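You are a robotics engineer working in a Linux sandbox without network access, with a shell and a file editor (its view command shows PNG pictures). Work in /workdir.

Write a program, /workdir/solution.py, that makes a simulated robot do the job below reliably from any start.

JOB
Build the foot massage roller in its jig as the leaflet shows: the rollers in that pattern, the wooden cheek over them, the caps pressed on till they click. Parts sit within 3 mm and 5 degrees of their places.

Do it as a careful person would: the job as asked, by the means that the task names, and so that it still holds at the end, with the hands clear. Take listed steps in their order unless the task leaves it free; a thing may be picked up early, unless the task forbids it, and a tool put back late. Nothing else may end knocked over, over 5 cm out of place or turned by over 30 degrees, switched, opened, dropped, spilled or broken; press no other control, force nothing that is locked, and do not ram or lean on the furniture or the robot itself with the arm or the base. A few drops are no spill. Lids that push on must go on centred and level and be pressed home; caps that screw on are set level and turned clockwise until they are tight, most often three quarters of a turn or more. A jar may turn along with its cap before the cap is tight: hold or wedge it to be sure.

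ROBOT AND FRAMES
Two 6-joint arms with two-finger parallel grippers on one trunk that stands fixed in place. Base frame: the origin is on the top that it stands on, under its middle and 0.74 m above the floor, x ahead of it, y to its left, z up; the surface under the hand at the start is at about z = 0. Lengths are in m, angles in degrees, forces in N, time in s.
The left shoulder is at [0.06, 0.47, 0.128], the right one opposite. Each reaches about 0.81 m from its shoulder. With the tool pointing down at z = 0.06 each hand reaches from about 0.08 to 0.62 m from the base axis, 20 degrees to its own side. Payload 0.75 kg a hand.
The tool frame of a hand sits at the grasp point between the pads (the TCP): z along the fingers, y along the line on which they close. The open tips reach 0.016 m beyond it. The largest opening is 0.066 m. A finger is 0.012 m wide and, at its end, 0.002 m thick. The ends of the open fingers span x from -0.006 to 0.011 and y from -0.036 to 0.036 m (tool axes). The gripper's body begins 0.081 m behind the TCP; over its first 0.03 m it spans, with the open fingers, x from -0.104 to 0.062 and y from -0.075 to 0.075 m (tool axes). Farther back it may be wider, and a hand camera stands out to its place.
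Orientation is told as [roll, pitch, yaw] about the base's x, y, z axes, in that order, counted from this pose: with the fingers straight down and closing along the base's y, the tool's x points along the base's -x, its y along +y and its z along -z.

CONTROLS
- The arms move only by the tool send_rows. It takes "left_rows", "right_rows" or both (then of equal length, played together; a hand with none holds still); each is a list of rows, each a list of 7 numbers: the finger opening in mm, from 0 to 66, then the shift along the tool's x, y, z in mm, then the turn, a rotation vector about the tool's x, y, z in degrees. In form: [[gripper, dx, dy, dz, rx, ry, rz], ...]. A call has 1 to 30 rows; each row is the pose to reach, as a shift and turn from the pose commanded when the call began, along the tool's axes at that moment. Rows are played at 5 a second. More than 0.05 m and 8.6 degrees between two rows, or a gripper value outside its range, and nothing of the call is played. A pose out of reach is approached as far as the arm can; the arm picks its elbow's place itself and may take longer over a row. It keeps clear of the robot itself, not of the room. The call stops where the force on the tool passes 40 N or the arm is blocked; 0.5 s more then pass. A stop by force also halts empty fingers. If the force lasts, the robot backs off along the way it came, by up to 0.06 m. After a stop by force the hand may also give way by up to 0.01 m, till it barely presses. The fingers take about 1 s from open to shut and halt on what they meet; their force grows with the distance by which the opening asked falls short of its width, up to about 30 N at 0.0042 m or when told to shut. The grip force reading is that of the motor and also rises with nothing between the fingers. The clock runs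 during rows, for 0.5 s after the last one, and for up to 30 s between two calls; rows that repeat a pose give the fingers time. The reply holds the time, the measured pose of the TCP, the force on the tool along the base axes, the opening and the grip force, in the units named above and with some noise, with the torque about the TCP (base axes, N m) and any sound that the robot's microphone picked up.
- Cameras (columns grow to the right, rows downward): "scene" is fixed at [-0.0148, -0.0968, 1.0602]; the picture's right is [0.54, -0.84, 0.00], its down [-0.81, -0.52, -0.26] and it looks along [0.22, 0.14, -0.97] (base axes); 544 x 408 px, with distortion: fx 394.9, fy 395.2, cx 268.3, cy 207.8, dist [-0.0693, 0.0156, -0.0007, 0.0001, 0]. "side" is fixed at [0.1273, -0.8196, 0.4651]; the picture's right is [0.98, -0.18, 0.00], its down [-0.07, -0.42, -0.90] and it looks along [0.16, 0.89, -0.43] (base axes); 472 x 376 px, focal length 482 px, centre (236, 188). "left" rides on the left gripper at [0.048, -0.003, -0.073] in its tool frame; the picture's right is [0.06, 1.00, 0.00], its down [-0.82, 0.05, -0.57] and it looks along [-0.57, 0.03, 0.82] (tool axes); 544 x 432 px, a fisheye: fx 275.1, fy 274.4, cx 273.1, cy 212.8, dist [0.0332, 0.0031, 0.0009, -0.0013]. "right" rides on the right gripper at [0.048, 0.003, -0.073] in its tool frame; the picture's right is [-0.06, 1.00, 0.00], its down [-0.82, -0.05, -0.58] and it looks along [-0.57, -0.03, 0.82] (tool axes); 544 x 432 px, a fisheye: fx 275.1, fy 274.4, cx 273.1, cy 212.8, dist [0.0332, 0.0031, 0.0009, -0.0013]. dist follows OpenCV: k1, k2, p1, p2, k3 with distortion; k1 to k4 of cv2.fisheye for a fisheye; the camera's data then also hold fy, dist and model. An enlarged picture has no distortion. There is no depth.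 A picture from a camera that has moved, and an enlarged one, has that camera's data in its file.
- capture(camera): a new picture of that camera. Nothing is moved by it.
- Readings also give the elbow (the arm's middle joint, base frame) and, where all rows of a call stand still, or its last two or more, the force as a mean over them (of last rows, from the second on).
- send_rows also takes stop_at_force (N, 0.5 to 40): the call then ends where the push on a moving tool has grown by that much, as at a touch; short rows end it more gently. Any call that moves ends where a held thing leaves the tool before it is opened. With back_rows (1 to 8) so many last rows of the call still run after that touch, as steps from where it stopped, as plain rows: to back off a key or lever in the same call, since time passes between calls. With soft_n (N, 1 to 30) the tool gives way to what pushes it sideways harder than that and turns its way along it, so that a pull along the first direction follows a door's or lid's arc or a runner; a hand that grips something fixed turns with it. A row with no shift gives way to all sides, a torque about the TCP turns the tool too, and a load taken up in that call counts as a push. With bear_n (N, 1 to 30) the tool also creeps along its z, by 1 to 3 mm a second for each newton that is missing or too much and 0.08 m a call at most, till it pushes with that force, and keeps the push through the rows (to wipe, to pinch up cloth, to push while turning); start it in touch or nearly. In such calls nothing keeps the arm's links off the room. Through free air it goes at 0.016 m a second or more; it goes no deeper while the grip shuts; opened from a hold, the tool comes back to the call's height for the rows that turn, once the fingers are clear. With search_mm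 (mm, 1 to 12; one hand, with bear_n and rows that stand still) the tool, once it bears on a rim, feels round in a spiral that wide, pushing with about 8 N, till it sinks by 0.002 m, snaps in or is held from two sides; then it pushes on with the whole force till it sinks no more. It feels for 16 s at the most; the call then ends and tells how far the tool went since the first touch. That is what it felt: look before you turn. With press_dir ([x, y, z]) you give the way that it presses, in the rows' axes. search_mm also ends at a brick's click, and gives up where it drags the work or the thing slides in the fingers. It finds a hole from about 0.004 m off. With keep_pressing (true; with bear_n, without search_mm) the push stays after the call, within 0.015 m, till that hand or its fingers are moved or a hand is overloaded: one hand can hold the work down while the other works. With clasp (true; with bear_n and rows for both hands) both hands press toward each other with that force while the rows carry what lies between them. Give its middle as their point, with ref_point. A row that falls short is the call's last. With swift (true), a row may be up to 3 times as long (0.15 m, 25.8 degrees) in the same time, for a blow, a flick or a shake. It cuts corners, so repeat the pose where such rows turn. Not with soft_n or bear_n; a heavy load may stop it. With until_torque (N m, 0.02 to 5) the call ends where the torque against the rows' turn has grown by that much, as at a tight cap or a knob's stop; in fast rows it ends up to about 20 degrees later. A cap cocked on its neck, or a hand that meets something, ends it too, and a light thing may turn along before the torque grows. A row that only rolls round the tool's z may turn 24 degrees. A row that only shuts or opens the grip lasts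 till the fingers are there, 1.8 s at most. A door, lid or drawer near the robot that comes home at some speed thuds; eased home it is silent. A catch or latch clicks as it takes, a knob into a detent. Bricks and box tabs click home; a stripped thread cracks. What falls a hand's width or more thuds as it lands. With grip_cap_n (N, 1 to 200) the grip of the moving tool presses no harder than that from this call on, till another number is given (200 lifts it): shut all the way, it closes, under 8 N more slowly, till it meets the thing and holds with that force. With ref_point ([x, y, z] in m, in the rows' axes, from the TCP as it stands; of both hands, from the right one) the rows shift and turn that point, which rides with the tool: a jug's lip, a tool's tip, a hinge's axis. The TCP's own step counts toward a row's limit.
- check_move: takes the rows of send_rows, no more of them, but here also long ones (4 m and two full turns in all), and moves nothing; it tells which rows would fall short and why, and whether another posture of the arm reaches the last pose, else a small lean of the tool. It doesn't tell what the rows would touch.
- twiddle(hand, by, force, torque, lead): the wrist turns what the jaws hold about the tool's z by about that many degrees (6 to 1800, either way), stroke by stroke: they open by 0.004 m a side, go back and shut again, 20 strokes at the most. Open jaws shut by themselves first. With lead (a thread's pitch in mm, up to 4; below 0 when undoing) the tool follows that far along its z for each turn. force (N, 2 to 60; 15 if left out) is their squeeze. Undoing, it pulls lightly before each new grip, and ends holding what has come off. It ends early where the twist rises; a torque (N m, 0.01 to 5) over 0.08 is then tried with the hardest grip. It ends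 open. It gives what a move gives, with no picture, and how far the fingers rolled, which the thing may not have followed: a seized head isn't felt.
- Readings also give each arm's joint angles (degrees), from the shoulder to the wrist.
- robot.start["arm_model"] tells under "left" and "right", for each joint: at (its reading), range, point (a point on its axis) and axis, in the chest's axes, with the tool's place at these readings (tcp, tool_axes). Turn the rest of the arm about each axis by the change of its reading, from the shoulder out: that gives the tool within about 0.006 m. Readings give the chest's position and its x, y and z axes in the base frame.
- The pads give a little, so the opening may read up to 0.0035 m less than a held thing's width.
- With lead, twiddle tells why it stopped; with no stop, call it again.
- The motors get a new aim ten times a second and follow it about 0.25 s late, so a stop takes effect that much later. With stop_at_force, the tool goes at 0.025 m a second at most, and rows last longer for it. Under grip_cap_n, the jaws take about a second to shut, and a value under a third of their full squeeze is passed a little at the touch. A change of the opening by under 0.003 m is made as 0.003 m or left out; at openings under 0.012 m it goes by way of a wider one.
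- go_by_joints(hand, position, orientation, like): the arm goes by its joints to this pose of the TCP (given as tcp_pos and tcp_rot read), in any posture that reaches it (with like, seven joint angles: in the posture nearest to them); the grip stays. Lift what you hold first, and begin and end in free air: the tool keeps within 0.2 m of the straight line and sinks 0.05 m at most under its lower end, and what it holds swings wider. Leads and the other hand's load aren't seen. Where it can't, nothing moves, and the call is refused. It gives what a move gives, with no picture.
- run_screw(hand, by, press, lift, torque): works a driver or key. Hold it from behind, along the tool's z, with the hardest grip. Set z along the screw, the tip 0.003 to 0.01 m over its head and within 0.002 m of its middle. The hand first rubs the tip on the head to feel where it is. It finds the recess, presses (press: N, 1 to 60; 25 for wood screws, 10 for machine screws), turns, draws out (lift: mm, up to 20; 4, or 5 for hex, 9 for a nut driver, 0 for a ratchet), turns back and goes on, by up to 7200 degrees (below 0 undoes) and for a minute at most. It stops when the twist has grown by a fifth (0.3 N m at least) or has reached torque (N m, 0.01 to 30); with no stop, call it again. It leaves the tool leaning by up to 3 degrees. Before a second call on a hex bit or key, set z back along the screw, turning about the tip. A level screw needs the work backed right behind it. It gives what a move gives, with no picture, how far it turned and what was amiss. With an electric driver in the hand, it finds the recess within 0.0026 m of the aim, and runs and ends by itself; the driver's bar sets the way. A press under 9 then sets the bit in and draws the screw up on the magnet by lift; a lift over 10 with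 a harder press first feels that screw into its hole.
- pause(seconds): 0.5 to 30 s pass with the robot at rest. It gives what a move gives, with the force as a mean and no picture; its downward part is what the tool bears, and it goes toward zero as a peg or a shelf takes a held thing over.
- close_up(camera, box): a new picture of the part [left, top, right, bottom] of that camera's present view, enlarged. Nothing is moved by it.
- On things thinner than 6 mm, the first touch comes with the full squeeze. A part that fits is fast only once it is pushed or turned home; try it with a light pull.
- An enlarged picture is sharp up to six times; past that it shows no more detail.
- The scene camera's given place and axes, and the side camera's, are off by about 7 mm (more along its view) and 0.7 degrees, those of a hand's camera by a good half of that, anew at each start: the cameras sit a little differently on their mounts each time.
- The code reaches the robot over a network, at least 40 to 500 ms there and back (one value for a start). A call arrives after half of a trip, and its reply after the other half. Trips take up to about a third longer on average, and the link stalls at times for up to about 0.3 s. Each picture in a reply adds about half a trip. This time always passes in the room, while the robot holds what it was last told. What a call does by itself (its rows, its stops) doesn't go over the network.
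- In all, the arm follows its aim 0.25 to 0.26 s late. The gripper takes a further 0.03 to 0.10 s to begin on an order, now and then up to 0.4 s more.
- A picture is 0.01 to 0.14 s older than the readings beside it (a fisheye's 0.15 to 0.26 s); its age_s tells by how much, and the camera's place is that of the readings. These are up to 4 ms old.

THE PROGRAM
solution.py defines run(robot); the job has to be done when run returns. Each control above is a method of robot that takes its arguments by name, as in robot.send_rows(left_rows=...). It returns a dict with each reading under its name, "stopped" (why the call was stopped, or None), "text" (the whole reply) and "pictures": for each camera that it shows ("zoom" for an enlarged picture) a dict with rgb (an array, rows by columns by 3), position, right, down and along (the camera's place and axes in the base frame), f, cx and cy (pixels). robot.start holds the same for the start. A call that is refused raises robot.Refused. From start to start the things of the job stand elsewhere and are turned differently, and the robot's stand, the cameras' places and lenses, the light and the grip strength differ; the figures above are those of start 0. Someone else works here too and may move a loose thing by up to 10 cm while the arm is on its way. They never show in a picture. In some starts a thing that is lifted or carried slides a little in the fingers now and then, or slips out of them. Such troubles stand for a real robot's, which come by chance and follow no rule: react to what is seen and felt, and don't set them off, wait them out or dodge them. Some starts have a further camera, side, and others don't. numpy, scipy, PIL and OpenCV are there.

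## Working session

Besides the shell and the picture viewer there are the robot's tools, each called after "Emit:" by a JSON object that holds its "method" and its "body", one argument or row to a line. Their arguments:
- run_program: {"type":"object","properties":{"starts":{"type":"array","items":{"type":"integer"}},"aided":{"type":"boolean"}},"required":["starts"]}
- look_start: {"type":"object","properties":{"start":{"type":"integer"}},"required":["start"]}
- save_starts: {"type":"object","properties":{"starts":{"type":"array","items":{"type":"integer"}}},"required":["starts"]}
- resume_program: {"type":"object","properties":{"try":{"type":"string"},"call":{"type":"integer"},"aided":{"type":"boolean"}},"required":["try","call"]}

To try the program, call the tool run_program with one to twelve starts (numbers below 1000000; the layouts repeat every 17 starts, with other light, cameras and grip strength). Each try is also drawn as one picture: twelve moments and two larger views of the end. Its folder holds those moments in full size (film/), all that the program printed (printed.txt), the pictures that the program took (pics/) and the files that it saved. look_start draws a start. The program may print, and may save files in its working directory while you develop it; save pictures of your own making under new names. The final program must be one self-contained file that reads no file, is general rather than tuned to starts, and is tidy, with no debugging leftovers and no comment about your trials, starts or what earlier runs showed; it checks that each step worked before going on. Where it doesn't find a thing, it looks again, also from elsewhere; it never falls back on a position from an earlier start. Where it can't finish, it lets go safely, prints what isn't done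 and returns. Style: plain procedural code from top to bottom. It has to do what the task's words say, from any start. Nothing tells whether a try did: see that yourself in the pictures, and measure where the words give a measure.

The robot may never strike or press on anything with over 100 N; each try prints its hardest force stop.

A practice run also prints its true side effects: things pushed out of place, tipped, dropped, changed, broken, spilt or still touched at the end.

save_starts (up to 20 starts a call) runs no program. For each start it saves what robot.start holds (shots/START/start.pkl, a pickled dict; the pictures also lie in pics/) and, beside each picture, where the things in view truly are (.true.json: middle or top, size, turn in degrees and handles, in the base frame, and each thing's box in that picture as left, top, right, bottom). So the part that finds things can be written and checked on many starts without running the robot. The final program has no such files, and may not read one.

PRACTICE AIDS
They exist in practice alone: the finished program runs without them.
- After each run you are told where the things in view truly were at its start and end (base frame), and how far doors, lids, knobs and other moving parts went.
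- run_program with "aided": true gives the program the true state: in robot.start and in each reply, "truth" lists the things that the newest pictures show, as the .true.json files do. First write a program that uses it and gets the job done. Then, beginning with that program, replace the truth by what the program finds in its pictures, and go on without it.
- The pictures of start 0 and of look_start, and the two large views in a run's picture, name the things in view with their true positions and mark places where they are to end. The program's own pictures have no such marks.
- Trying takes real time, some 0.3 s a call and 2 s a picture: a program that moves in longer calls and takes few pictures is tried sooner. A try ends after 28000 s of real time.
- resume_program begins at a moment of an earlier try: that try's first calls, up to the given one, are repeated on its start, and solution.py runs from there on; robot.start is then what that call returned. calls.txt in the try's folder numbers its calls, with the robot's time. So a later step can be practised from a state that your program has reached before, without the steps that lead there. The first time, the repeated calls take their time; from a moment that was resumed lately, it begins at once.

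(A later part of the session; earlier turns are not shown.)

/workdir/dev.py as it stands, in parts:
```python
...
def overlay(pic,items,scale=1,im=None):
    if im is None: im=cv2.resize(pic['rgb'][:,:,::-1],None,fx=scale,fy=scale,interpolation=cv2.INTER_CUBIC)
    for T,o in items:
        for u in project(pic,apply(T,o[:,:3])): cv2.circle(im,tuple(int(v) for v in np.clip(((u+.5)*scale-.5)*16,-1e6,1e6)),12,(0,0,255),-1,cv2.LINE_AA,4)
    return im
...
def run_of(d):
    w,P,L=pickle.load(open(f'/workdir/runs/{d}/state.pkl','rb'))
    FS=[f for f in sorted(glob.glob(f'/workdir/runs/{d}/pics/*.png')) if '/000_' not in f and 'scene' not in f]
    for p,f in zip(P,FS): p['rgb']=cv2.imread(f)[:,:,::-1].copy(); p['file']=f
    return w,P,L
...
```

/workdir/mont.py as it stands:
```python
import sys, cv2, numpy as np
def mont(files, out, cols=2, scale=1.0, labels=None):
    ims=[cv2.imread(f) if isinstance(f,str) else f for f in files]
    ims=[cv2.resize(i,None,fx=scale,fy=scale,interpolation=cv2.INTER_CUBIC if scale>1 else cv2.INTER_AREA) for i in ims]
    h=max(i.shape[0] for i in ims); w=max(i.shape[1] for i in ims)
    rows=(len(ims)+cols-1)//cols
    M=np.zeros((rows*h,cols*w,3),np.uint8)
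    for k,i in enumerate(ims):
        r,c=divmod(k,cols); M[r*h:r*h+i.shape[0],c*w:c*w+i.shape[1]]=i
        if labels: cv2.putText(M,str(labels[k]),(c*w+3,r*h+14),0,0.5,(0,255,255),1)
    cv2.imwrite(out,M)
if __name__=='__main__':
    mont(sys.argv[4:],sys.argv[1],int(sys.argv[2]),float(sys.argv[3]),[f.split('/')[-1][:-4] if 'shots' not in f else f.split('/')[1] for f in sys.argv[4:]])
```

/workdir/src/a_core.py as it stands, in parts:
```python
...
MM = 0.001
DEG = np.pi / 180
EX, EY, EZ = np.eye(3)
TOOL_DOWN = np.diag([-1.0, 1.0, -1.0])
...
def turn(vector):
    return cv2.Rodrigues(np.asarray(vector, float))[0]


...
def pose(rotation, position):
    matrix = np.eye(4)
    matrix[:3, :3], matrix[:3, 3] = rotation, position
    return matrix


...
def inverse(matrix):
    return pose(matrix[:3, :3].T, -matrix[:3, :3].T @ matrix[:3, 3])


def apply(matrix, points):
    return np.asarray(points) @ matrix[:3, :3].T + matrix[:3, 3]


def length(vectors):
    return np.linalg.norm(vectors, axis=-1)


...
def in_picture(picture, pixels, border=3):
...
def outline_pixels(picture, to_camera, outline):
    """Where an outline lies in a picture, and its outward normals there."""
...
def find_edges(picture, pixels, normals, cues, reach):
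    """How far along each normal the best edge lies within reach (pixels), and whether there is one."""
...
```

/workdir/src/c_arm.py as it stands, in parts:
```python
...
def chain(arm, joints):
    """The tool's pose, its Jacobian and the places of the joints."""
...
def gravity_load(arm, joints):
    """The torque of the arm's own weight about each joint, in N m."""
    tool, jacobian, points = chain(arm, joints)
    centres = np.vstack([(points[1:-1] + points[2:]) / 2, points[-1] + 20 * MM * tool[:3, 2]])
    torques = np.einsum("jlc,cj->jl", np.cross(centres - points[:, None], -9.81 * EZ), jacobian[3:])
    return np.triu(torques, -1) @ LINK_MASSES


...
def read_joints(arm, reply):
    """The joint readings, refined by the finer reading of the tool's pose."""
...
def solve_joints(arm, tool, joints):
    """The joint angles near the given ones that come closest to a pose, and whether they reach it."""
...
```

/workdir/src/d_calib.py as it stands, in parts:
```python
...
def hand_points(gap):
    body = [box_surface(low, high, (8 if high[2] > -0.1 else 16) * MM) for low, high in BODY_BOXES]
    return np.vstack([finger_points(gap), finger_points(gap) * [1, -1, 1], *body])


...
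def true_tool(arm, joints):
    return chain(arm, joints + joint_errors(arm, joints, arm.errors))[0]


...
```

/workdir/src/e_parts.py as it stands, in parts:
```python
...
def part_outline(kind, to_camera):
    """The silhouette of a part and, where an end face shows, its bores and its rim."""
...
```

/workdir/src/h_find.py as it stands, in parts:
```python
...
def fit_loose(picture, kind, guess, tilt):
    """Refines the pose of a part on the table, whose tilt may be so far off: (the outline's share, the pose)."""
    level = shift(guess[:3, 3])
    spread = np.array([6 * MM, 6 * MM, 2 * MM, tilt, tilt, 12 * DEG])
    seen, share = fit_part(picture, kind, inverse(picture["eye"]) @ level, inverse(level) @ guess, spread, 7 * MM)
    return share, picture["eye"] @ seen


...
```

Emit:
{"method": "run_program", "body": {
  "starts": [0,3,4],
  "aided": true
}}

```text
start 0: the program did not end by itself; ended at 526 s after 342 calls; force stops 0; side effects: none; picture: runs/009_start0/film.png
truly, at the start (base frame, m): ridged wooden roller middle [0.193, 0.246, 0.021], turned 169.0 degrees; orange barrel roller middle [0.385, -0.331, 0.021], turned 146.0 degrees; ridged wooden roller middle [0.403, -0.086, 0.021], turned 88.0 degrees; teal fluted roller middle [0.322, 0.409, 0.021], turned 41.0 degrees; ridged wooden roller middle [0.212, -0.329, 0.021], turned -18.0 degrees; teal fluted roller middle [0.389, 0.108, 0.021], turned 102.0 degrees; teal fluted roller middle [0.501, -0.293, 0.013], turned -8.0 degrees; ridged wooden roller middle [0.18, 0.344, 0.021], turned 8.0 degrees; teal fluted roller middle [0.323, -0.137, 0.021], turned -171.0 degrees; ridged wooden roller middle [0.252, -0.271, 0.021], turned 108.0 degrees; orange barrel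 roller middle [0.26, 0.301, 0.021], turned -43.0 degrees; ridged wooden roller middle [0.193, -0.114, 0.021], turned -110.0 degrees; dark wooden cheek middle [0.392, 0.275, 0.015], turned -90.0 degrees; black end cap middle [0.517, -0.21, 0.008], turned 14.0 degrees; black end cap middle [0.376, 0.023, 0.016], turned -5.0 degrees; black end cap middle [0.207, -0.218, 0.016], turned -144.0 degrees
truly, at the end (base frame, m): ridged wooden roller middle [0.301, 0.085, 0.055], turned -169.0 degrees; orange barrel roller middle [0.3, 0.03, 0.055], turned -176.0 degrees; ridged wooden roller middle [0.301, 0.03, 0.107], turned 68.0 degrees; teal fluted roller middle [0.322, 0.409, 0.021], turned 41.0 degrees; ridged wooden roller middle [0.3, -0.025, 0.055], turned -7.0 degrees; teal fluted roller middle [0.301, 0.085, 0.081], turned 57.0 degrees; teal fluted roller middle [0.299, -0.025, 0.081], turned 38.0 degrees; ridged wooden roller middle [0.18, 0.344, 0.021], turned 8.0 degrees; teal fluted roller middle [0.3, -0.025, 0.107], turned -145.0 degrees; ridged wooden roller middle [0.252, -0.271, 0.021], turned 108.0 degrees; orange barrel roller middle [0.26, 0.301, 0.021], turned -43.0 degrees; ridged wooden roller middle [0.301, 0.03, 0.081], turned -93.0 degrees; dark wooden cheek middle [0.392, 0.275, 0.015], turned -90.0 degrees; black end cap middle [0.517, -0.21, 0.008], turned 14.0 degrees; black end cap middle [0.376, 0.023, 0.016], turned -5.0 degrees; black end cap middle [0.207, -0.218, 0.016], turned -144.0 degrees

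start 3: the program ran to its end; ended at 1062 s after 569 calls; force stops 0; side effects: none; picture: runs/009_start3/film.png
truly, at the start (base frame, m): ridged wooden roller middle [0.079, 0.287, 0.013], turned 131.0 degrees; orange barrel roller middle [0.153, -0.076, 0.013], turned 23.0 degrees; ridged wooden roller middle [0.306, 0.406, 0.021], turned 125.0 degrees; teal fluted roller middle [0.344, 0.216, 0.021], turned -64.0 degrees; ridged wooden roller middle [0.572, -0.257, 0.013], turned -108.0 degrees; teal fluted roller middle [0.086, 0.166, 0.013], turned 158.0 degrees; teal fluted roller middle [0.215, -0.183, 0.021], turned 107.0 degrees; ridged wooden roller middle [0.278, 0.342, 0.021], turned -142.0 degrees; teal fluted roller middle [0.195, 0.087, 0.021], turned -27.0 degrees; ridged wooden roller middle [0.395, -0.166, 0.021], turned 73.0 degrees; orange barrel roller middle [0.209, 0.409, 0.021], turned -143.0 degrees; ridged wooden roller middle [0.234, -0.376, 0.021], turned -86.0 degrees; dark wooden cheek middle [0.411, 0.366, 0.015], turned 84.0 degrees; black end cap middle [0.34, -0.122, 0.016], turned 16.0 degrees; black end cap middle [0.264, -0.128, 0.016], turned 158.0 degrees; black end cap middle [0.315, -0.333, 0.016], turned 142.0 degrees
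truly, at the end (base frame, m): ridged wooden roller middle [0.3, 0.029, 0.107], turned 142.0 degrees; orange barrel roller middle [0.299, 0.028, 0.055], turned 56.0 degrees; ridged wooden roller middle [0.3, 0.084, 0.133], turned 84.0 degrees; teal fluted roller middle [0.299, 0.084, 0.107], turned -87.0 degrees; ridged wooden roller middle [0.3, -0.026, 0.133], turned -77.0 degrees; teal fluted roller middle [0.3, 0.083, 0.081], turned -178.0 degrees; teal fluted roller middle [0.3, -0.026, 0.081], turned 106.0 degrees; ridged wooden roller middle [0.3, 0.083, 0.055], turned 137.0 degrees; teal fluted roller middle [0.3, -0.027, 0.107], turned -16.0 degrees; ridged wooden roller middle [0.3, 0.028, 0.081], turned 83.0 degrees; orange barrel roller middle [0.3, 0.028, 0.133], turned -172.0 degrees; ridged wooden roller middle [0.299, -0.026, 0.055], turned -53.0 degrees; dark wooden cheek middle [0.299, 0.029, 0.153], turned 90.0 degrees; black end cap middle [0.299, 0.084, 0.169], turned 33.0 degrees; black end cap middle [0.299, 0.029, 0.169], turned 112.0 degrees; black end cap middle [0.299, -0.026, 0.169], turned 156.0 degrees
Done.
sim 1062 s, real 2893 s, cpu 231 s, calls 569, pics 116

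start 4: the program ran to its end; ended at 888 s after 544 calls; force stops 0; side effects: none; picture: runs/009_start4/film.png
truly, at the start (base frame, m): ridged wooden roller middle [0.226, 0.264, 0.021], turned 129.0 degrees; orange barrel roller middle [0.144, -0.297, 0.021], turned 152.0 degrees; ridged wooden roller middle [0.132, 0.025, 0.021], turned 147.0 degrees; teal fluted roller middle [0.305, 0.479, 0.021], turned 20.0 degrees; ridged wooden roller middle [0.355, -0.28, 0.021], turned 88.0 degrees; teal fluted roller middle [0.162, 0.107, 0.021], turned 38.0 degrees; teal fluted roller middle [0.344, -0.004, 0.021], turned 10.0 degrees; ridged wooden roller middle [0.041, 0.184, 0.013], turned -92.0 degrees; teal fluted roller middle [0.363, -0.332, 0.021], turned 170.0 degrees; ridged wooden roller middle [0.336, -0.09, 0.021], turned -30.0 degrees; orange barrel roller middle [0.019, 0.335, 0.013], turned 62.0 degrees; ridged wooden roller middle [0.33, 0.157, 0.021], turned -93.0 degrees; dark wooden cheek middle [0.4, 0.379, 0.015], turned -159.0 degrees; black end cap middle [0.408, -0.217, 0.01], turned 105.0 degrees; black end cap middle [0.312, -0.262, 0.016], turned 13.0 degrees; black end cap middle [0.06, -0.194, 0.008], turned 47.0 degrees
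truly, at the end (base frame, m): ridged wooden roller middle [0.251, 0.134, 0.133], turned 112.0 degrees; orange barrel roller middle [0.251, 0.08, 0.055], turned -59.0 degrees; ridged wooden roller middle [0.25, 0.08, 0.081], turned 137.0 degrees; teal fluted roller middle [0.25, 0.135, 0.107], turned -41.0 degrees; ridged wooden roller middle [0.251, 0.025, 0.055], turned 54.0 degrees; teal fluted roller middle [0.25, 0.135, 0.081], turned 139.0 degrees; teal fluted roller middle [0.25, 0.025, 0.107], turned -31.0 degrees; ridged wooden roller middle [0.251, 0.135, 0.055], turned -66.0 degrees; teal fluted roller middle [0.251, 0.025, 0.081], turned -117.0 degrees; ridged wooden roller middle [0.25, 0.025, 0.133], turned -25.0 degrees; orange barrel roller middle [0.251, 0.079, 0.133], turned 97.0 degrees; ridged wooden roller middle [0.251, 0.08, 0.107], turned -7.0 degrees; dark wooden cheek middle [0.4, 0.379, 0.015], turned -159.0 degrees; black end cap middle [0.408, -0.217, 0.01], turned 105.0 degrees; black end cap middle [0.312, -0.262, 0.016], turned 13.0 degrees; black end cap middle [0.06, -0.194, 0.008], turned 47.0 degrees
Not done: cheek on rod 2, cap on rod 1, cap on rod 2, cap on rod 3
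sim 888 s, real 2165 s, cpu 249 s, calls 544, pics 129
```

```bash
cd /workdir; ls runs/009_start0; tail -5 runs/009_start0/calls.txt | cut -c1-300; cat runs/009_start0/printed.txt; tail -25 runs/009_start0/log.txt
```

```text
calls.txt
film
film.png
log.txt
pics
printed.txt
solution.py
338 519.2 s send_rows
339 521.2 s send_rows
340 524.4 s send_rows
341 525.5 s pause
342 525.5 s close_up
 464.5 pic 300
 464.5 in place 0.58 [-0.8  -0.1   0.08]
 464.5 SLOT wood 1 107.00
 464.5 grasp right [407.04 -84.39  20.75] axis [-0.  0.  1.] cost 0.79 held [-0.34  0.   -0.94] [ 40.7   31.07  85.7   22.94  54.67 -60.72]
 479.8 pic 304
 481.5 pic 306
 481.5 near 0.91 [406.27 -86.04  21.71] [-0. -0.  1.]
 488.3 settled 4 [-0.7   0.02  0.48] 0.29
 489.8 gripped 32.40 29.70 [1.78 0.   7.74]
 491.2 fitting 0.09 drop 6.00 [ 61.22  26.97  60.33   7.53  75.76 -11.73]
 496.3 pic 317
 496.3 in hand 0.93 [ 0.    1.07 -0.  ] [ 0.22 -0.06 -0.02]
 502.7 settled 5 [ 0.4   0.11 -0.81] 0.17
 505.8 pic 326
 505.8 in hand 0.90 [-0.02  0.27  0.08] [-0.08  1.32  0.01]
 505.8 entered [-0.43 -0.81 12.46] [ 0.03 -0.15  0.01] [-1.4 -1.5  3.9]
 507.2 fitting 0.11 drop 6.00 [ 60.9   26.03  62.15   8.12  73.73 -12.27]
 509.5 pic 330
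 509.5 in hand 0.92 [ 0.28 -0.3  -0.05] [-0.01  0.    0.  ]
 512.8 settled 2 [-0.1   0.34  1.59] 0.26
 515.6 pic 336
 515.6 in hand 0.86 [-0.68  0.28 -0.42] [-0.37  6.31  0.04]
 515.6 entered [-0.28 -0.25  3.17] [-5.55  1.66  0.31] [ 0.6 -0.3  3.4]
 517.5 lowered 1.42 [ 6.3 10.8 -0.8]
 525.5 pic 342
```

```bash
cd /workdir; grep -v " pic " runs/009_start3/log.txt | cut -c1-170 | awk 'NR<32 || NR>128'
```

```text
  78.8 jig [299.9   29.16] -0.47 [0.79 0.79 0.78 0.77 0.76 0.74 0.84 0.8  0.82 0.92 0.88 0.83 0.77 0.89 0.77]
 155.5 SLOT wood 0 55.00
 155.5 grasp right [ 228.8  -377.14   20.39] axis [-0.  0.  1.] cost 0.89 held [-0.17  0.   -0.98] [ 28.09 -22.74 155.37   0.81  36.12 -15.95]
 169.8 near 1.00 [ 228.79 -376.26   21.33] [0. 0. 1.]
 173.5 settled 0 [-0.96  0.07 -1.21] 0.36
 174.9 gripped 32.30 32.50 [3.41 0.   9.1 ]
 176.4 fitting 1.11 drop 42.00 [63.2  23.01 65.72 -3.07 79.69  1.32]
 183.1 in hand 0.98 [-0.03  0.34 -0.8 ] [ 0.03 -0.54  0.  ]
 189.9 settled 4 [ 0.18  0.29 -1.7 ] 0.11
 193.3 in hand 0.93 [0.24 0.19 0.12] [-0.23  0.27  0.01]
 193.3 entered [0.76 0.44 7.13] [ 0.8  -0.3  -0.09] [0.1 0.1 3.6]
 196.2 lowered 1.57 [-3.1 -5.5 -0.5]
 204.1 in place 0.83 [-0.06 -0.53  0.41]
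 204.1 SLOT orange 1 55.00
 204.1 grasp left [151.24 -75.77  12.39] axis [-0.02 -0.04  1.  ] cost 2.89 held [-0.17  0.   -0.98] [80.19 40.95 67.02  0.08 64.63 -0.99]
 227.9 near 0.99 [152.28 -76.26  14.74] [-0.    0.01  1.  ]
 234.7 settled 2 [ 0.17 -0.16  0.22] 0.21
 236.1 gripped 30.70 32.80 [ 3.09  0.   12.68]
 237.6 fitting 1.44 drop 48.00 [60.65 22.19 66.    1.45 82.33 -1.45]
 243.1 in hand 0.91 [-0.01  0.76 -0.68] [ 0.41  0.3  -0.02]
 251.0 settled 5 [-0.12 -0.28  0.31] 0.28
 254.3 in hand 0.89 [ 0.31 -0.02  0.51] [ 0.04  1.32 -0.  ]
 254.3 entered [ 0.85  0.11 -1.76] [1.22 0.75 0.01] [ 3.7 -7.7  2.9]
 257.0 lowered 4.98 [0.3 1.1 4.2]
 265.3 in place 0.77 [ 1.61 -0.01  0.11]
 265.3 SLOT wood 2 55.00
 265.3 grasp left [279.57 341.91  20.55] axis [-0. -0.  1.] cost 1.19 held [-0.17 -0.   -0.98] [ 36.35  -7.26 141.14 -11.85  43.05  74.18]
 279.6 near 0.99 [279.39 341.86  21.24] [ 0. -0.  1.]
 283.1 settled 0 [-0.16 -0.4  -1.16] 0.18
 284.5 gripped 31.70 32.60 [2.98 0.   9.14]
 286.2 fitting 1.11 drop 42.00 [57.03 12.11 81.6   2.09 76.62 -5.18]
 686.9 near 0.99 [210.72 408.65  21.22] [ 0. -0.  1.]
 689.0 STOP None t: 689.0
left_tcp_pos: [0.2042, 0.4105, 0.0649]
left_tcp_rot: [1.7, -9.3, 99.7]
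left_wrist_force: [-0.6, -1.4, 4.8]
left_ft_torque: [0.15, 0.2, 0.0]
left_finger_gap: 0.0499
left_gripper_force: 0.0
lef
 690.1 STOP None t: 690.1
left_tcp_pos: [0.204, 0.4106, 0.0647]
left_tcp_rot: [1.7, -9.3, 99.7]
left_wrist_force: [-0.4, -1.4, 3.7]
left_ft_torque: [0.17, 0.18, -0.02]
left_finger_gap: 0.0499
left_gripper_force: 0.0
l
 703.1 SLOT orange 1 133.00
 703.1 grasp left [210.26 408.83  19.87] axis [-0. -0.  1.] cost 0.93 held [-0.17  0.   -0.98] [  12.06  -18.25  151.9    11.22   53.1  -138.59]
 717.1 near 0.99 [210.95 408.86  21.17] [0. 0. 1.]
 720.7 STOP None t: 720.7
left_tcp_pos: [0.2077, 0.4064, 0.0496]
left_tcp_rot: [1.4, -10.9, -146.1]
left_wrist_force: [-0.1, 1.8, 4.5]
left_ft_torque: [0.06, 0.21, -0.02]
left_finger_gap: 0.0499
left_gripper_force: 0.
 735.0 SLOT orange 1 133.00
 735.0 grasp left [210.29 408.63  19.92] axis [-0. -0.  1.] cost 1.00 held [ 0. -0. -1.] [ 21.32 -22.39 154.47   1.64  47.94  -3.95]
 743.5 near 0.99 [210.77 409.19  21.44] [ 0. -0.  1.]
 749.0 settled 1 [-0.09  1.02  0.81] 0.42
 750.5 gripped 31.40 32.70 [3.52 0.   7.17]
 752.2 fitting 0.92 drop 0.00 [60.57 31.1  52.06  1.64 96.77 -1.53]
 760.6 in hand 0.93 [0.53 0.61 0.29] [ 0.28 -0.09 -0.  ]
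 764.1 settled 1 [-0.23 -0.17  1.65] 0.41
 767.6 in hand 0.89 [-1.12 -0.13  1.45] [-0.25 -0.25  0.  ]
 767.6 entered [0.86 0.03 0.48] [ 0.06 -0.12 -0.09] [  5.9 -10.2   2.1]
 770.2 lowered 3.25 [ 4.  -7.4  1.8]
 778.4 in place 0.80 [ 0.87 -0.11  0.62]
 778.4 SLOT wood 2 133.00
 778.4 grasp left [308.19 405.35  20.58] axis [-0. -0.  1.] cost 0.01 held [ 0. -0. -1.] [ 13.68  -4.19 136.95   1.65  47.32  -2.23]
 789.9 near 0.99 [307.98 405.54  21.36] [ 0. -0.  1.]
 796.7 settled 2 [ 0.82 -0.   -1.06] 0.22
 798.1 gripped 32.00 33.30 [2.26 0.   9.05]
 799.8 fitting 0.00 drop 0.00 [57.22 19.34 70.56  1.65 90.21 -4.86]
 806.1 in hand 0.92 [ 0.47  0.53 -0.22] [-0.14  0.02 -0.  ]
 809.7 settled 1 [-0.57  0.07 -0.98] 0.79
 813.5 in hand 0.89 [-0.32  0.06 -0.23] [ 0.15  2.65 -0.  ]
 813.5 entered [ 0.57 -0.22  2.37] [ 1.77  1.18 -0.16] [ 1.6 -1.3  3. ]
 816.1 lowered 2.18 [ 6.5 -9.2  0.4]
 824.6 in place 0.84 [1.06 0.46 0.48]
 824.6 SLOT cheek 1 153.00
 824.6 grasp left [413.25 364.87  14.9 ] axis [-0.04 -0.01  1.  ] cost 2.07 held [-0.17 -0.   -0.98] [ 11.17  11.24 116.8   13.15  49.16 -93.64]
 837.3 near 0.71 [412.71 363.37  16.03] [-0.01 -0.02  1.  ]
 841.4 settled 0 [ 0.07  0.15 -0.31] 0.32
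 843.5 gripped 49.30 33.20 [ 3.35  0.   12.12]
 845.2 fitting 0.14 drop 0.00 [ 58.6   23.07  65.88   6.84  82.78 -33.97]
 851.8 in hand 0.77 [-0.38  0.76 -1.1 ] [-0.09 -0.45  0.03]
 856.9 settled 2 [-0.33 -0.31  1.3 ] 0.21
 860.5 in hand 0.74 [ 0.12  0.16 -0.05] [-0.11 -0.04 -0.02]
 860.5 entered [ 0.19 -0.06 -5.26] [-0.05 -0.11  0.06] [  6.1 -12.3   1.4]
 862.5 lowered 1.94 [ 3.1 -5.2  5.7]
 871.5 in place 0.77 [-0.33  1.63  0.3 ]
 871.5 SLOT cap 0 168.00
 871.5 grasp right [ 311.53 -333.79   15.31] axis [0. 0. 1.] cost 0.96 held [-0.17  0.   -0.98] [ 28.13  -4.2  138.14   1.55  34.97 -18.87]
 884.8 near 1.00 [ 310.53 -333.8    16.53] [0. 0. 1.]
 889.0 settled 0 [-0.82 -0.41 -0.58] 0.30
 890.5 gripped 18.90 33.20 [ 3.98  0.   11.52]
 892.3 fitting 0.01 drop 0.00 [63.21 23.29 65.71 -3.08 79.73  1.49]
 898.6 in hand 0.94 [ 0.15  0.21 -0.6 ] [ 0.01  0.96 -0.  ]
 909.3 settled 6 [0.03 0.09 2.24] 0.15
 913.1 in hand 0.85 [-0.1   0.19  0.06] [-0.01  0.56 -0.  ]
 913.1 entered [-0.22  0.16  3.49] [-0.12  0.04  0.05] [4.  8.1 2.4]
 915.3 press 4 False [-0.4   0.09  2.87] [2.  2.8 6.9]
 916.8 SOUND heard: snap
 916.8 press 10 False [-0.47  0.13  1.88] [ 6.1 11.7 13.4]
 918.4 press 16 False [-0.81 -0.44  2.05] [ 5.1 12.2 16.2]
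 919.9 press 21 False [-1.06 -0.71  2.06] [ 0.8  2.  14.5]
 921.6 press 26 False [-0.86 -0.52  1.86] [ 7.1 13.2 24.2]
 929.7 in place 0.77 [-0.84 -0.45  0.37]
 929.7 SLOT cap 1 168.00
 929.7 grasp right [ 260.5  -127.89   15.91] axis [-0.  0.  1.] cost 1.80 held [-0.34  0.   -0.94] [ 51.82  14.15 115.06  23.25  43.96 -84.54]
 945.3 near 1.00 [ 262.01 -129.13   16.28] [-0.  0.  1.]
 952.6 settled 2 [ 0.39  0.94 -0.4 ] 0.29
 954.1 gripped 18.90 32.70 [ 3.    0.   12.82]
 955.9 fitting 0.02 drop 0.00 [ 64.27  26.36  62.38   1.47  70.38 -13.14]
 964.8 in hand 0.94 [-0.1   0.59 -0.48] [-0.12  0.56  0.01]
 967.2 settled 0 [-0.12  0.04 -1.47] 0.30
 970.6 in hand 0.80 [ 0.3  -0.03 -0.14] [ 0.04 -0.21 -0.  ]
 970.6 entered [-0.34 -0.4   3.04] [ 0.63 -0.12 -0.08] [1.7 5.3 2.7]
 972.8 press 4 False [-0.12 -0.52  3.12] [-2.5 -3.1  4.7]
 974.3 SOUND heard: snap
 974.3 press 10 False [-0.45 -0.63  2.21] [ 2.5  5.7 11. ]
 975.9 press 16 False [-0.45 -0.68  2.26] [ 2.8  5.7 15.1]
 977.4 press 21 False [-0.61 -0.74  2.17] [ 4.4  9.7 20.5]
 978.9 press 26 False [-0.67 -0.79  2.17] [-1.2 -3.2 17.3]
 987.8 in place 0.81 [-0.39 -0.07  0.12]
 987.8 SLOT cap 2 168.00
 987.8 grasp right [ 339.04 -123.46   15.57] axis [-0.  0.  1.] cost 2.92 held [-0.5   0.   -0.87] [ 51.02  12.93 120.61   8.45  15.53 -17.43]
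1000.7 near 1.00 [ 338.52 -123.53   16.17] [-0.  0.  1.]
1006.9 settled 1 [-0.13 -0.26 -1.02] 0.65
1008.5 gripped 18.90 33.00 [ 4.95  0.   13.58]
1010.4 fitting 0.16 drop 0.00 [ 66.21  30.37  58.54   3.11  59.95 -12.49]
1017.4 in hand 0.94 [-0.53 -0.07 -0.37] [-0.    0.35  0.  ]
1019.8 settled 0 [-0.02  0.1  -0.73] 0.12
1023.1 in hand 0.97 [-0.11  0.42 -0.05] [-0.1   0.33  0.02]
1023.1 entered [0.31 0.46 5.09] [ 0.14 -0.04 -0.26] [2.5 6.6 7.2]
1025.3 fitting 0.02 drop 0.00 [ 66.17  29.72  59.98   3.21  58.47 -12.67]
1028.3 in hand 0.97 [ 0.42 -0.08  0.15] [-0.   -0.02  0.  ]
1033.5 settled 2 [-0.22  0.03 -0.14] 0.33
1036.8 in hand 0.91 [-0.32  0.07 -0.13] [-0.02  0.62  0.01]
1036.8 entered [-0.21  0.2   1.59] [-0.62  0.22 -0.04] [ 4.6 10.6  2.9]
1039.2 press 4 False [-0.23 -0.65  3.33] [ 4.5  8.4 11.2]
1040.7 SOUND heard: snap
1040.7 press 10 False [-0.91 -0.78  2.88] [1.9 6.5 7.9]
1042.2 press 16 False [-0.55 -0.91  2.81] [ 0.8 -0.2 10.8]
1043.8 press 21 False [-0.5  -1.    2.82] [ 4.7  9.7 18.9]
1045.3 press 26 False [-0.58 -1.14  2.72] [ 6.3 13.9 26.3]
1054.4 in place 0.81 [-0.5  -0.02  0.18]
```

```bash
cd /workdir; dmesg 2>/dev/null | tail -3; cat /sys/fs/cgroup/memory.events /sys/fs/cgroup/memory.max /sys/fs/cgroup/memory.peak 2>/dev/null; free -m; grep -v " pic " runs/009_start4/log.txt | cut -c1-170 | tail -42; python3 - <<'E'
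from dev import *
w,P,L=run_of('009_start3')
for i,(n,k,r) in enumerate(L):
    if 'out of reach' in r['text'] or r['stopped']: print(i,r['stopped'],r['text'].split('chest axes')[-1][60:500], r['left_joint angles'])
r=[r for n,k,r in L if 'snap' in r['text']][0]; print(r.keys(), r.get('heard'))
print(np.degrees(w.arms[0].limits))
E
```

```text
               total        used        free      shared  buff/cache   available
Mem:            3984         326        3703          13         158        3658
Swap:              0           0           0
 608.0 in hand 0.99 [ 0.26  1.22 -0.85] [ 0.02 -0.08  0.  ]
 611.1 settled 1 [-0.15 -0.49 -1.53] 0.40
 614.5 in hand 0.93 [-0.11  0.22 -0.25] [ 0.6   7.14 -0.06]
 614.5 entered [0.42 1.31 2.81] [-6.11  3.   -0.24] [1.  1.2 3.1]
 616.7 lowered 1.58 [ 4.7 11.5  0.9]
 625.1 in place 0.88 [-0.49  1.02  0.37]
 625.1 SLOT orange 1 133.00
 625.1 grasp left [ 23.79 337.86  13.48] axis [ 0. -0.  1.] cost 0.21 held [ 0.26  0.   -0.97] [107.02 -13.75 150.7    2.17  59.38  -6.54]
 642.2 near 0.89 [ 23.97 338.31  14.52] [0. 0. 1.]
 647.8 settled 2 [ 0.77 -0.39  0.91] 0.45
 649.2 gripped 32.20 32.90 [3.95 0.   7.19]
 650.7 fitting 0.06 drop 0.00 [ 63.24  26.86  59.73   1.48 109.7  -11.81]
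 660.4 in hand 0.52 [-0.22 -0.96  1.81] [-0.32  0.58 -0.02]
 662.2 settled 0 [-0.28 -0.09  1.11] 0.60
 665.5 in hand 0.94 [ 0.45 -0.5  -1.62] [-0.08 -0.66 -0.  ]
 665.5 entered [ 0.27  0.42 -0.59] [-0.19 -0.09 -0.23] [  5.5 -12.6   2.2]
 667.5 lowered 3.42 [-0.2 -1.4  1.9]
 675.1 in place 0.77 [-0.41 -0.42  1.21]
 675.1 SLOT wood 2 133.00
 675.1 grasp left [232.65 267.13  20.29] axis [-0. -0.  1.] cost 0.03 held [ 0. -0. -1.] [ 48.29  -2.98 135.07   4.26  49.44   7.48]
 684.7 near 0.99 [231.89 266.63  21.69] [ 0. -0.  1.]
 688.3 settled 0 [-0.13  0.32  0.59] 0.30
 689.6 gripped 32.20 33.10 [3.31 0.   7.42]
 691.2 fitting 0.02 drop 0.00 [58.23  5.51 89.7   4.25 86.54 -1.88]
 696.5 in hand 0.94 [-0.05 -1.48 -0.48] [-0.48  0.03 -0.  ]
 700.5 settled 2 [-0.16  0.08 -2.24] 0.38
 703.9 in hand 0.91 [ 0.1  -0.27 -0.09] [-0.23  1.42 -0.  ]
 703.9 entered [ 0.19 -0.03  0.6 ] [ 1.46  0.48 -0.08] [ 0.8 -0.8  3.7]
 706.0 lowered 3.69 [ 1.3 -0.1  2.7]
 713.1 in place 0.86 [-0.04  0.07  1.1 ]
 713.1 SLOT cheek 1 153.00
 713.1 grasp left [406.07 383.27  15.01] axis [ 0.08 -0.    1.  ] cost 0.80 held [ 0. -0. -1.] [ 12.06  14.05 112.22   5.3   59.62  32.39]
 721.4 near 0.62 [406.31 382.01  12.1 ] [ 0.08 -0.02  1.  ]
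 739.4 SLOT cheek 1 153.00
 756.6 SLOT cheek 1 153.00
 774.0 SLOT cheek 1 153.00
 792.0 SLOT cheek 1 153.00
 811.1 SLOT cheek 1 153.00
 828.7 SLOT cheek 1 153.00
 845.9 SLOT cheek 1 153.00
 863.9 SLOT cheek 1 153.00
 880.9 SLOT cheek 1 153.00
365 None  [30.2, -24.9, 0.0, 147.8, -6.7, 64.4, 133.2]
366 None  [30.2, -24.9, 0.0, 147.9, -6.7, 64.4, 133.2]
381 None  [12.4, -22.1, 0.0, 149.6, 10.3, 59.4, -139.4]
dict_keys(['stopped', 'text', 't', 'left_tcp_pos', 'left_tcp_rot', 'left_wrist_force', 'left_mean force', 'left_ft_torque', 'left_finger_gap', 'left_gripper_force', 'left_joint angles', 'left_elbow', 'right_tcp_pos', 'right_tcp_rot', 'right_wrist_force', 'right_mean force', 'right_ft_torque', 'right_finger_gap', 'right_gripper_force', 'right_joint angles', 'right_elbow', "right joints allow a turn about the tool's z of", 'chest position', 'chest axes', 'heard', 'truth']) snap
[[-175.  175.]
 [-104.   70.]
 [   2.  178.]
 [-175.  175.]
 [-105.  126.]
 [-175.  175.]]
```

```bash
cd /workdir; python3 - <<'E'
from dev import *
w,P,L=run_of('009_start3')
print(L[365][2]['text'][-600:])
print(L[381][2]['text'][-400:])
ims=[]
for p in P:
    if p.get('held',[0])[0]=='cheek':
        arm=p['arm']; T=inverse(p['eye'])@true_tool(arm,p['joints'])@p['held'][1]
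        ims.append(overlay(p,[(T,part_outline('cheek',T))],1.5)); i=P.index(p) if 0 else None
idx=[i for i,p in enumerate(P) if p.get('held',[0])[0]=='cheek'][0]
ims=[cv2.resize(P[idx-1]['rgb'][:,:,::-1],None,fx=1.5,fy=1.5),ims[1]]
cv2.imwrite('v/a.png',np.hstack(ims))
E
```

```text
nd out of reach, approached as far as the arm can: row 2 (row 2: the arm would meet the robot's body; short by 0.008 m and 2.0 degrees)
right_tcp_pos: [0.2673, -0.473, 0.2494]
right_tcp_rot: [-2.7, -1.0, 2.3]
right_wrist_force: [2.1, 0.1, 0.8]
right_ft_torque: [-0.02, -0.11, 0.0]
right_finger_gap: 0.0445
right_gripper_force: 0.1
right_joint angles: [1.8, -29.3, 0.0, 113.6, -2.7, 94.8, -0.8]
right_elbow: [-0.0349, -0.4729, 0.4189]
left joints allow a turn about the tool's z of: [0.0, -40.0]
chest position: [0.0001, -0.0002, 0.1281]
chest axes: [[1.0, 0.0, 0.0], [0.0, 1.0, 0.0], [0.0, 0.0, 1.0]]
.0, 2.3]
right_wrist_force: [0.1, 0.6, -0.4]
right_ft_torque: [-0.02, -0.02, 0.01]
right_finger_gap: 0.0445
right_gripper_force: 0.1
right_joint angles: [1.8, -29.4, 0.0, 113.6, -2.7, 94.8, -0.8]
right_elbow: [-0.036, -0.4732, 0.4191]
left joints allow a turn about the tool's z of: [30.0, 0.0]
chest position: [0.0001, -0.0002, 0.1281]
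chest axes: [[1.0, 0.0, 0.0], [0.0, 1.0, 0.0], [0.0, 0.0, 1.0]]
```

View /workdir/v/a.png

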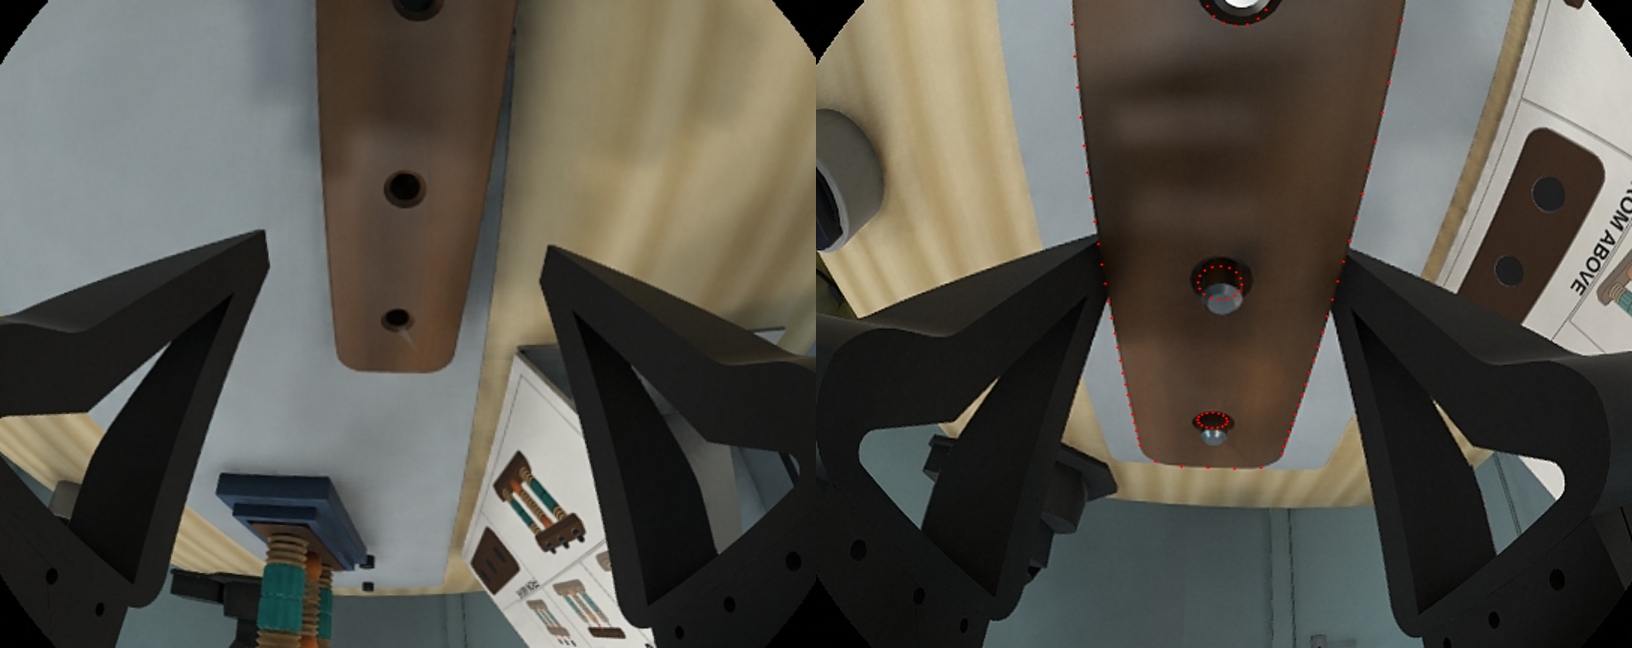

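```bash
cd /workdir; cat > t25.py <<'E'
from dev import *
w,P,L=run_of('009_start3')
arm=w.arms[0]
def seg(p,a,b):
    t=np.clip((p-a)@(b-a)/((b-a)@(b-a)),0,1); return length(p-a-t[:,None]*(b-a)).min()
for nm,q in(('F',[30.2,-24.9,147.8,-6.7,64.4,133.2]),('F',[12.4,-22.1,149.6,10.3,59.4,-139.4]),('ok',[21.3,-22.4,154.5,1.6,47.9,-4]),('ok',[28,-22.7,155.4,.8,36,-16]),('ok',[107,-13.7,150.7,2,59.4,-6.5])):
    T,_,pts=chain(arm,np.radians(q)); h=apply(T,hand_points(.05))
    print(nm,'base',seg(h,pts[0]*[1,1,0],pts[1]),'upper',seg(h,pts[1],pts[2]),'fore',seg(h,pts[2],pts[3]))
print(pts)
def marks(p,kind,T,scale,reach=2.5):
    o=part_outline(kind,T); px,n=outline_pixels(p,T,o); off,f=find_edges(p,px,n,o[:,9:],reach); ok=in_picture(p,px)
    im=cv2.resize(p['rgb'][:,:,::-1],None,fx=scale,fy=scale,interpolation=cv2.INTER_CUBIC)
    for u,a,b,c in zip(px,off,f,ok):
        if c: cv2.circle(im,tuple(int(v) for v in ((u+.5)*scale-.5)*16),24,(0,255,0) if b and abs(a)<.5*reach else (0,0,255),-1,cv2.LINE_AA,4)
    return im
if __name__=='__main__':
  ims=[]
  for d,c,pl in(('009_start3',None,[.41271,.36337,.016]),('009_start4',None,[.40631,.38201,.015])):
    w,P,L=run_of(d)
    t=837.3 if '3' in d[-1] else 721.4
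    p=min(P,key=lambda p:abs(L[p['call']-1][2]['t']-t) if 't' in L[p['call']-1][2] else abs(L[p['call']-2][2]['t']+1.5-t))
    print(p['file'])
    yaw=np.radians(84 if '3' in d[-1] else -159)+np.pi/2
    g=pose(turn(yaw*EZ),pl)
    sh,T=fit_loose(p,'cheek',g,1e-3); print(sh,T[:3,3])
    ims.append(marks(p,'cheek',inverse(p['eye'])@T,2)[:640,200:900])
  cv2.imwrite('v/a.png',np.hstack(ims))
E
python3 t25.py
```

```text
F base 0.09538668323287922 upper 0.09538668323287922 fore 0.039362991527294645
F base 0.09668704453560935 upper 0.09668704453560935 fore 0.040107556712219085
ok base 0.10125148616723292 upper 0.10126585643004897 fore 0.05362055569284925
ok base 0.11301883837248444 upper 0.11310941056614292 fore 0.05556379584596514
ok base 0.09679011072165851 upper 0.09792118747634511 fore 0.05448978048186019
[[0.06  0.47  0.08 ]
 [0.06  0.47  0.128]
 [0.064 0.482 0.434]
 [0.024 0.352 0.287]
 [0.004 0.287 0.214]
 [0.01  0.316 0.114]]
/workdir/runs/009_start3/pics/494_left.png
0.9805825242718447 [0.413 0.366 0.016]
/workdir/runs/009_start4/pics/477_left.png
0.43089430894308944 [0.406 0.382 0.014]
```

View /workdir/v/a.png

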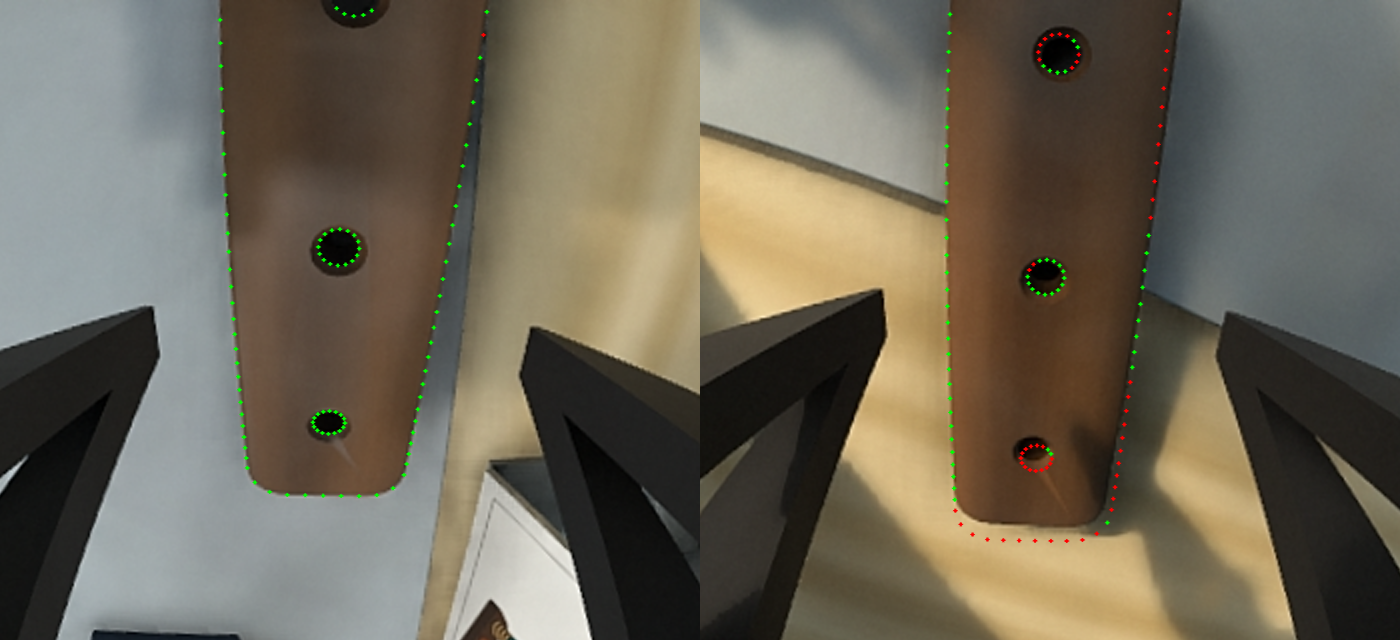

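```bash
cd /workdir; cat > t26.py <<'E'
from t25 import *
for d,f,pl,yaw in(('009_start3','494',[.41325,.36487,.015],84),('009_start4','477',[.40631,.38201,.015],-159)):
    w,P,L=run_of(d); p=[p for p in P if '/'+f in p['file']][0]
    for dy in (-2,0,2):
      T=pose(turn((np.radians(yaw+dy)+np.pi/2)*EZ),pl); out=[]
      for i in range(4):
        sh,T=fit_loose(p,'cheek',T,4*DEG); out.append('%.2f'%sh)
      print(d,out,T[:3,3],T[:3,2])
E
python3 t26.py
cat > t27.py <<'E'
from dev import *
import sys
def cmd_hist(d):
    w,P,L=run_of(d); rows=[]
    for arm in w.arms:
        cmd=arm.home.copy(); q=arm.zero.copy(); prev=None; ok=True; qprev=q
        for i,(n,k,r) in enumerate(L):
            if n=='go_by_joints' and k['hand']==arm.side:
                cmd=pose(Rotation.from_euler('xyz',k['orientation'],degrees=True).as_matrix()@TOOL_DOWN,k['position']); ok=True
            elif n=='send_rows' and arm.side+'_rows' in k:
                row=np.array(k[arm.side+'_rows'][-1]); cmd=cmd@pose(turn(row[4:]*DEG),row[1:4]*MM)
                if r['stopped'] or 'out of reach' in r['text']: ok=False
            else: continue
            m=read_joints(arm,r); q,_=solve_joints(arm,cmd,m)
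            if prev is not None and ok and i>5: rows.append((arm.sign,i,len(k.get(arm.side+'_rows',[])),*(q-m)/DEG,*(m-prev)/DEG,*gravity_load(arm,m),*m/DEG,r[arm.side+'_gripper_force']))
            prev=m
    return np.array(rows)
if __name__=='__main__':
  for d in sys.argv[1:]:
    R=cmd_hist(d)
    for s in(1,-1):
        A=R[(R[:,0]==s)&(R[:,-1]<5)]
        for j in range(6):
            e,dq,g=A[:,3+j],A[:,9+j],A[:,15+j]; m=(abs(dq)>.15)&(abs(dq)<8)
            X=np.c_[np.ones(m.sum()),np.sign(dq[m]),g[m] if 0<j<5 else 0*g[m]]; c=np.linalg.lstsq(X,e[m],rcond=None)[0]
            print(d,s,j,m.sum(),'off %.2f fric %.2f sag %.3f  res %.2f'%(*c,np.std(e[m]-X@c)),'g %.1f'%g[m].mean(), 'mean off %.2f model %.2f'%(c[0]+c[2]*g[m].mean(),-[0, 0.145, 0.2, 0.3, 0.4, 0][j]*g[m].mean()))
E
python3 t27.py 009_start3 009_start4
```

```text
F base 0.09538668323287922 upper 0.09538668323287922 fore 0.039362991527294645
F base 0.09668704453560935 upper 0.09668704453560935 fore 0.040107556712219085
ok base 0.10125148616723292 upper 0.10126585643004897 fore 0.05362055569284925
ok base 0.11301883837248444 upper 0.11310941056614292 fore 0.05556379584596514
ok base 0.09679011072165851 upper 0.09792118747634511 fore 0.05448978048186019
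[[0.06  0.47  0.08 ]
 [0.06  0.47  0.128]
 [0.064 0.482 0.434]
 [0.024 0.352 0.287]
 [0.004 0.287 0.214]
 [0.01  0.316 0.114]]
009_start3 ['0.70', '0.71', '0.71', '0.71'] [0.413 0.363 0.016] [-0.004 -0.021  1.   ]
009_start3 ['0.70', '0.71', '0.71', '0.71'] [0.413 0.363 0.016] [-0.004 -0.021  1.   ]
009_start3 ['0.70', '0.71', '0.71', '0.71'] [0.413 0.363 0.016] [-0.004 -0.021  1.   ]
009_start4 ['0.85', '0.86', '0.87', '0.88'] [0.406 0.382 0.014] [ 0.102 -0.014  0.995]
009_start4 ['0.83', '0.86', '0.88', '0.88'] [0.406 0.382 0.014] [ 0.102 -0.014  0.995]
009_start4 ['0.83', '0.85', '0.88', '0.88'] [0.406 0.382 0.014] [ 0.102 -0.014  0.995]
009_start3 1 0 28 off -0.01 fric 0.01 sag 0.000  res 0.22 g 0.0 mean off -0.01 model 0.00
009_start3 1 1 37 off -0.16 fric 0.30 sag -0.073  res 0.33 g 4.5 mean off -0.49 model -0.65
009_start3 1 2 35 off 0.70 fric 0.36 sag -0.326  res 0.26 g 3.4 mean off -0.42 model -0.69
009_start3 1 3 34 off -0.04 fric -0.01 sag -1.229  res 0.14 g -0.0 mean off -0.02 model 0.01
009_start3 1 4 36 off -0.18 fric 0.05 sag 0.057  res 0.28 g 0.0 mean off -0.18 model -0.02
009_start3 1 5 29 off -0.03 fric 0.09 sag 0.000  res 0.35 g 0.0 mean off -0.03 model 0.00
009_start3 -1 0 17 off 0.00 fric 0.08 sag 0.000  res 0.20 g 0.0 mean off 0.00 model 0.00
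009_start3 -1 1 33 off 0.01 fric 0.28 sag -0.063  res 0.34 g 5.8 mean off -0.35 model -0.84
009_start3 -1 2 38 off 0.51 fric 0.20 sag -0.263  res 0.30 g 3.7 mean off -0.47 model -0.74
009_start3 -1 3 37 off 0.06 fric 0.05 sag -0.145  res 0.20 g -0.0 mean off 0.06 model 0.01
009_start3 -1 4 36 off -0.03 fric 0.10 sag -0.329  res 0.32 g 0.2 mean off -0.10 model -0.08
009_start3 -1 5 32 off -0.06 fric 0.12 sag 0.000  res 0.34 g -0.0 mean off -0.06 model -0.00
009_start4 1 0 29 off -0.01 fric 0.14 sag 0.000  res 0.13 g 0.0 mean off -0.01 model 0.00
009_start4 1 1 56 off -0.22 fric 0.51 sag -0.079  res 0.26 g 4.4 mean off -0.57 model -0.64
009_start4 1 2 29 off 0.13 fric 0.20 sag -0.133  res 0.17 g 3.4 mean off -0.32 model -0.68
009_start4 1 3 54 off -0.00 fric 0.09 sag -0.397  res 0.13 g -0.0 mean off 0.00 model 0.00
009_start4 1 4 36 off -0.04 fric 0.06 sag -0.380  res 0.19 g -0.0 mean off -0.03 model 0.02
009_start4 1 5 47 off -0.09 fric 0.09 sag 0.000  res 0.20 g 0.0 mean off -0.09 model 0.00
009_start4 -1 0 14 off -0.01 fric 0.17 sag 0.000  res 0.15 g 0.0 mean off -0.01 model 0.00
009_start4 -1 1 20 off -0.19 fric 0.56 sag -0.102  res 0.46 g 5.3 mean off -0.73 model -0.77
009_start4 -1 2 17 off -0.28 fric 0.51 sag -0.029  res 0.24 g 3.3 mean off -0.38 model -0.66
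009_start4 -1 3 28 off -0.03 fric 0.06 sag -1.202  res 0.19 g 0.0 mean off -0.05 model -0.00
009_start4 -1 4 19 off -0.19 fric 0.25 sag -0.570  res 0.26 g -0.0 mean off -0.17 model 0.01
009_start4 -1 5 15 off 0.05 fric 0.24 sag 0.000  res 0.20 g 0.0 mean off 0.05 model 0.00
```

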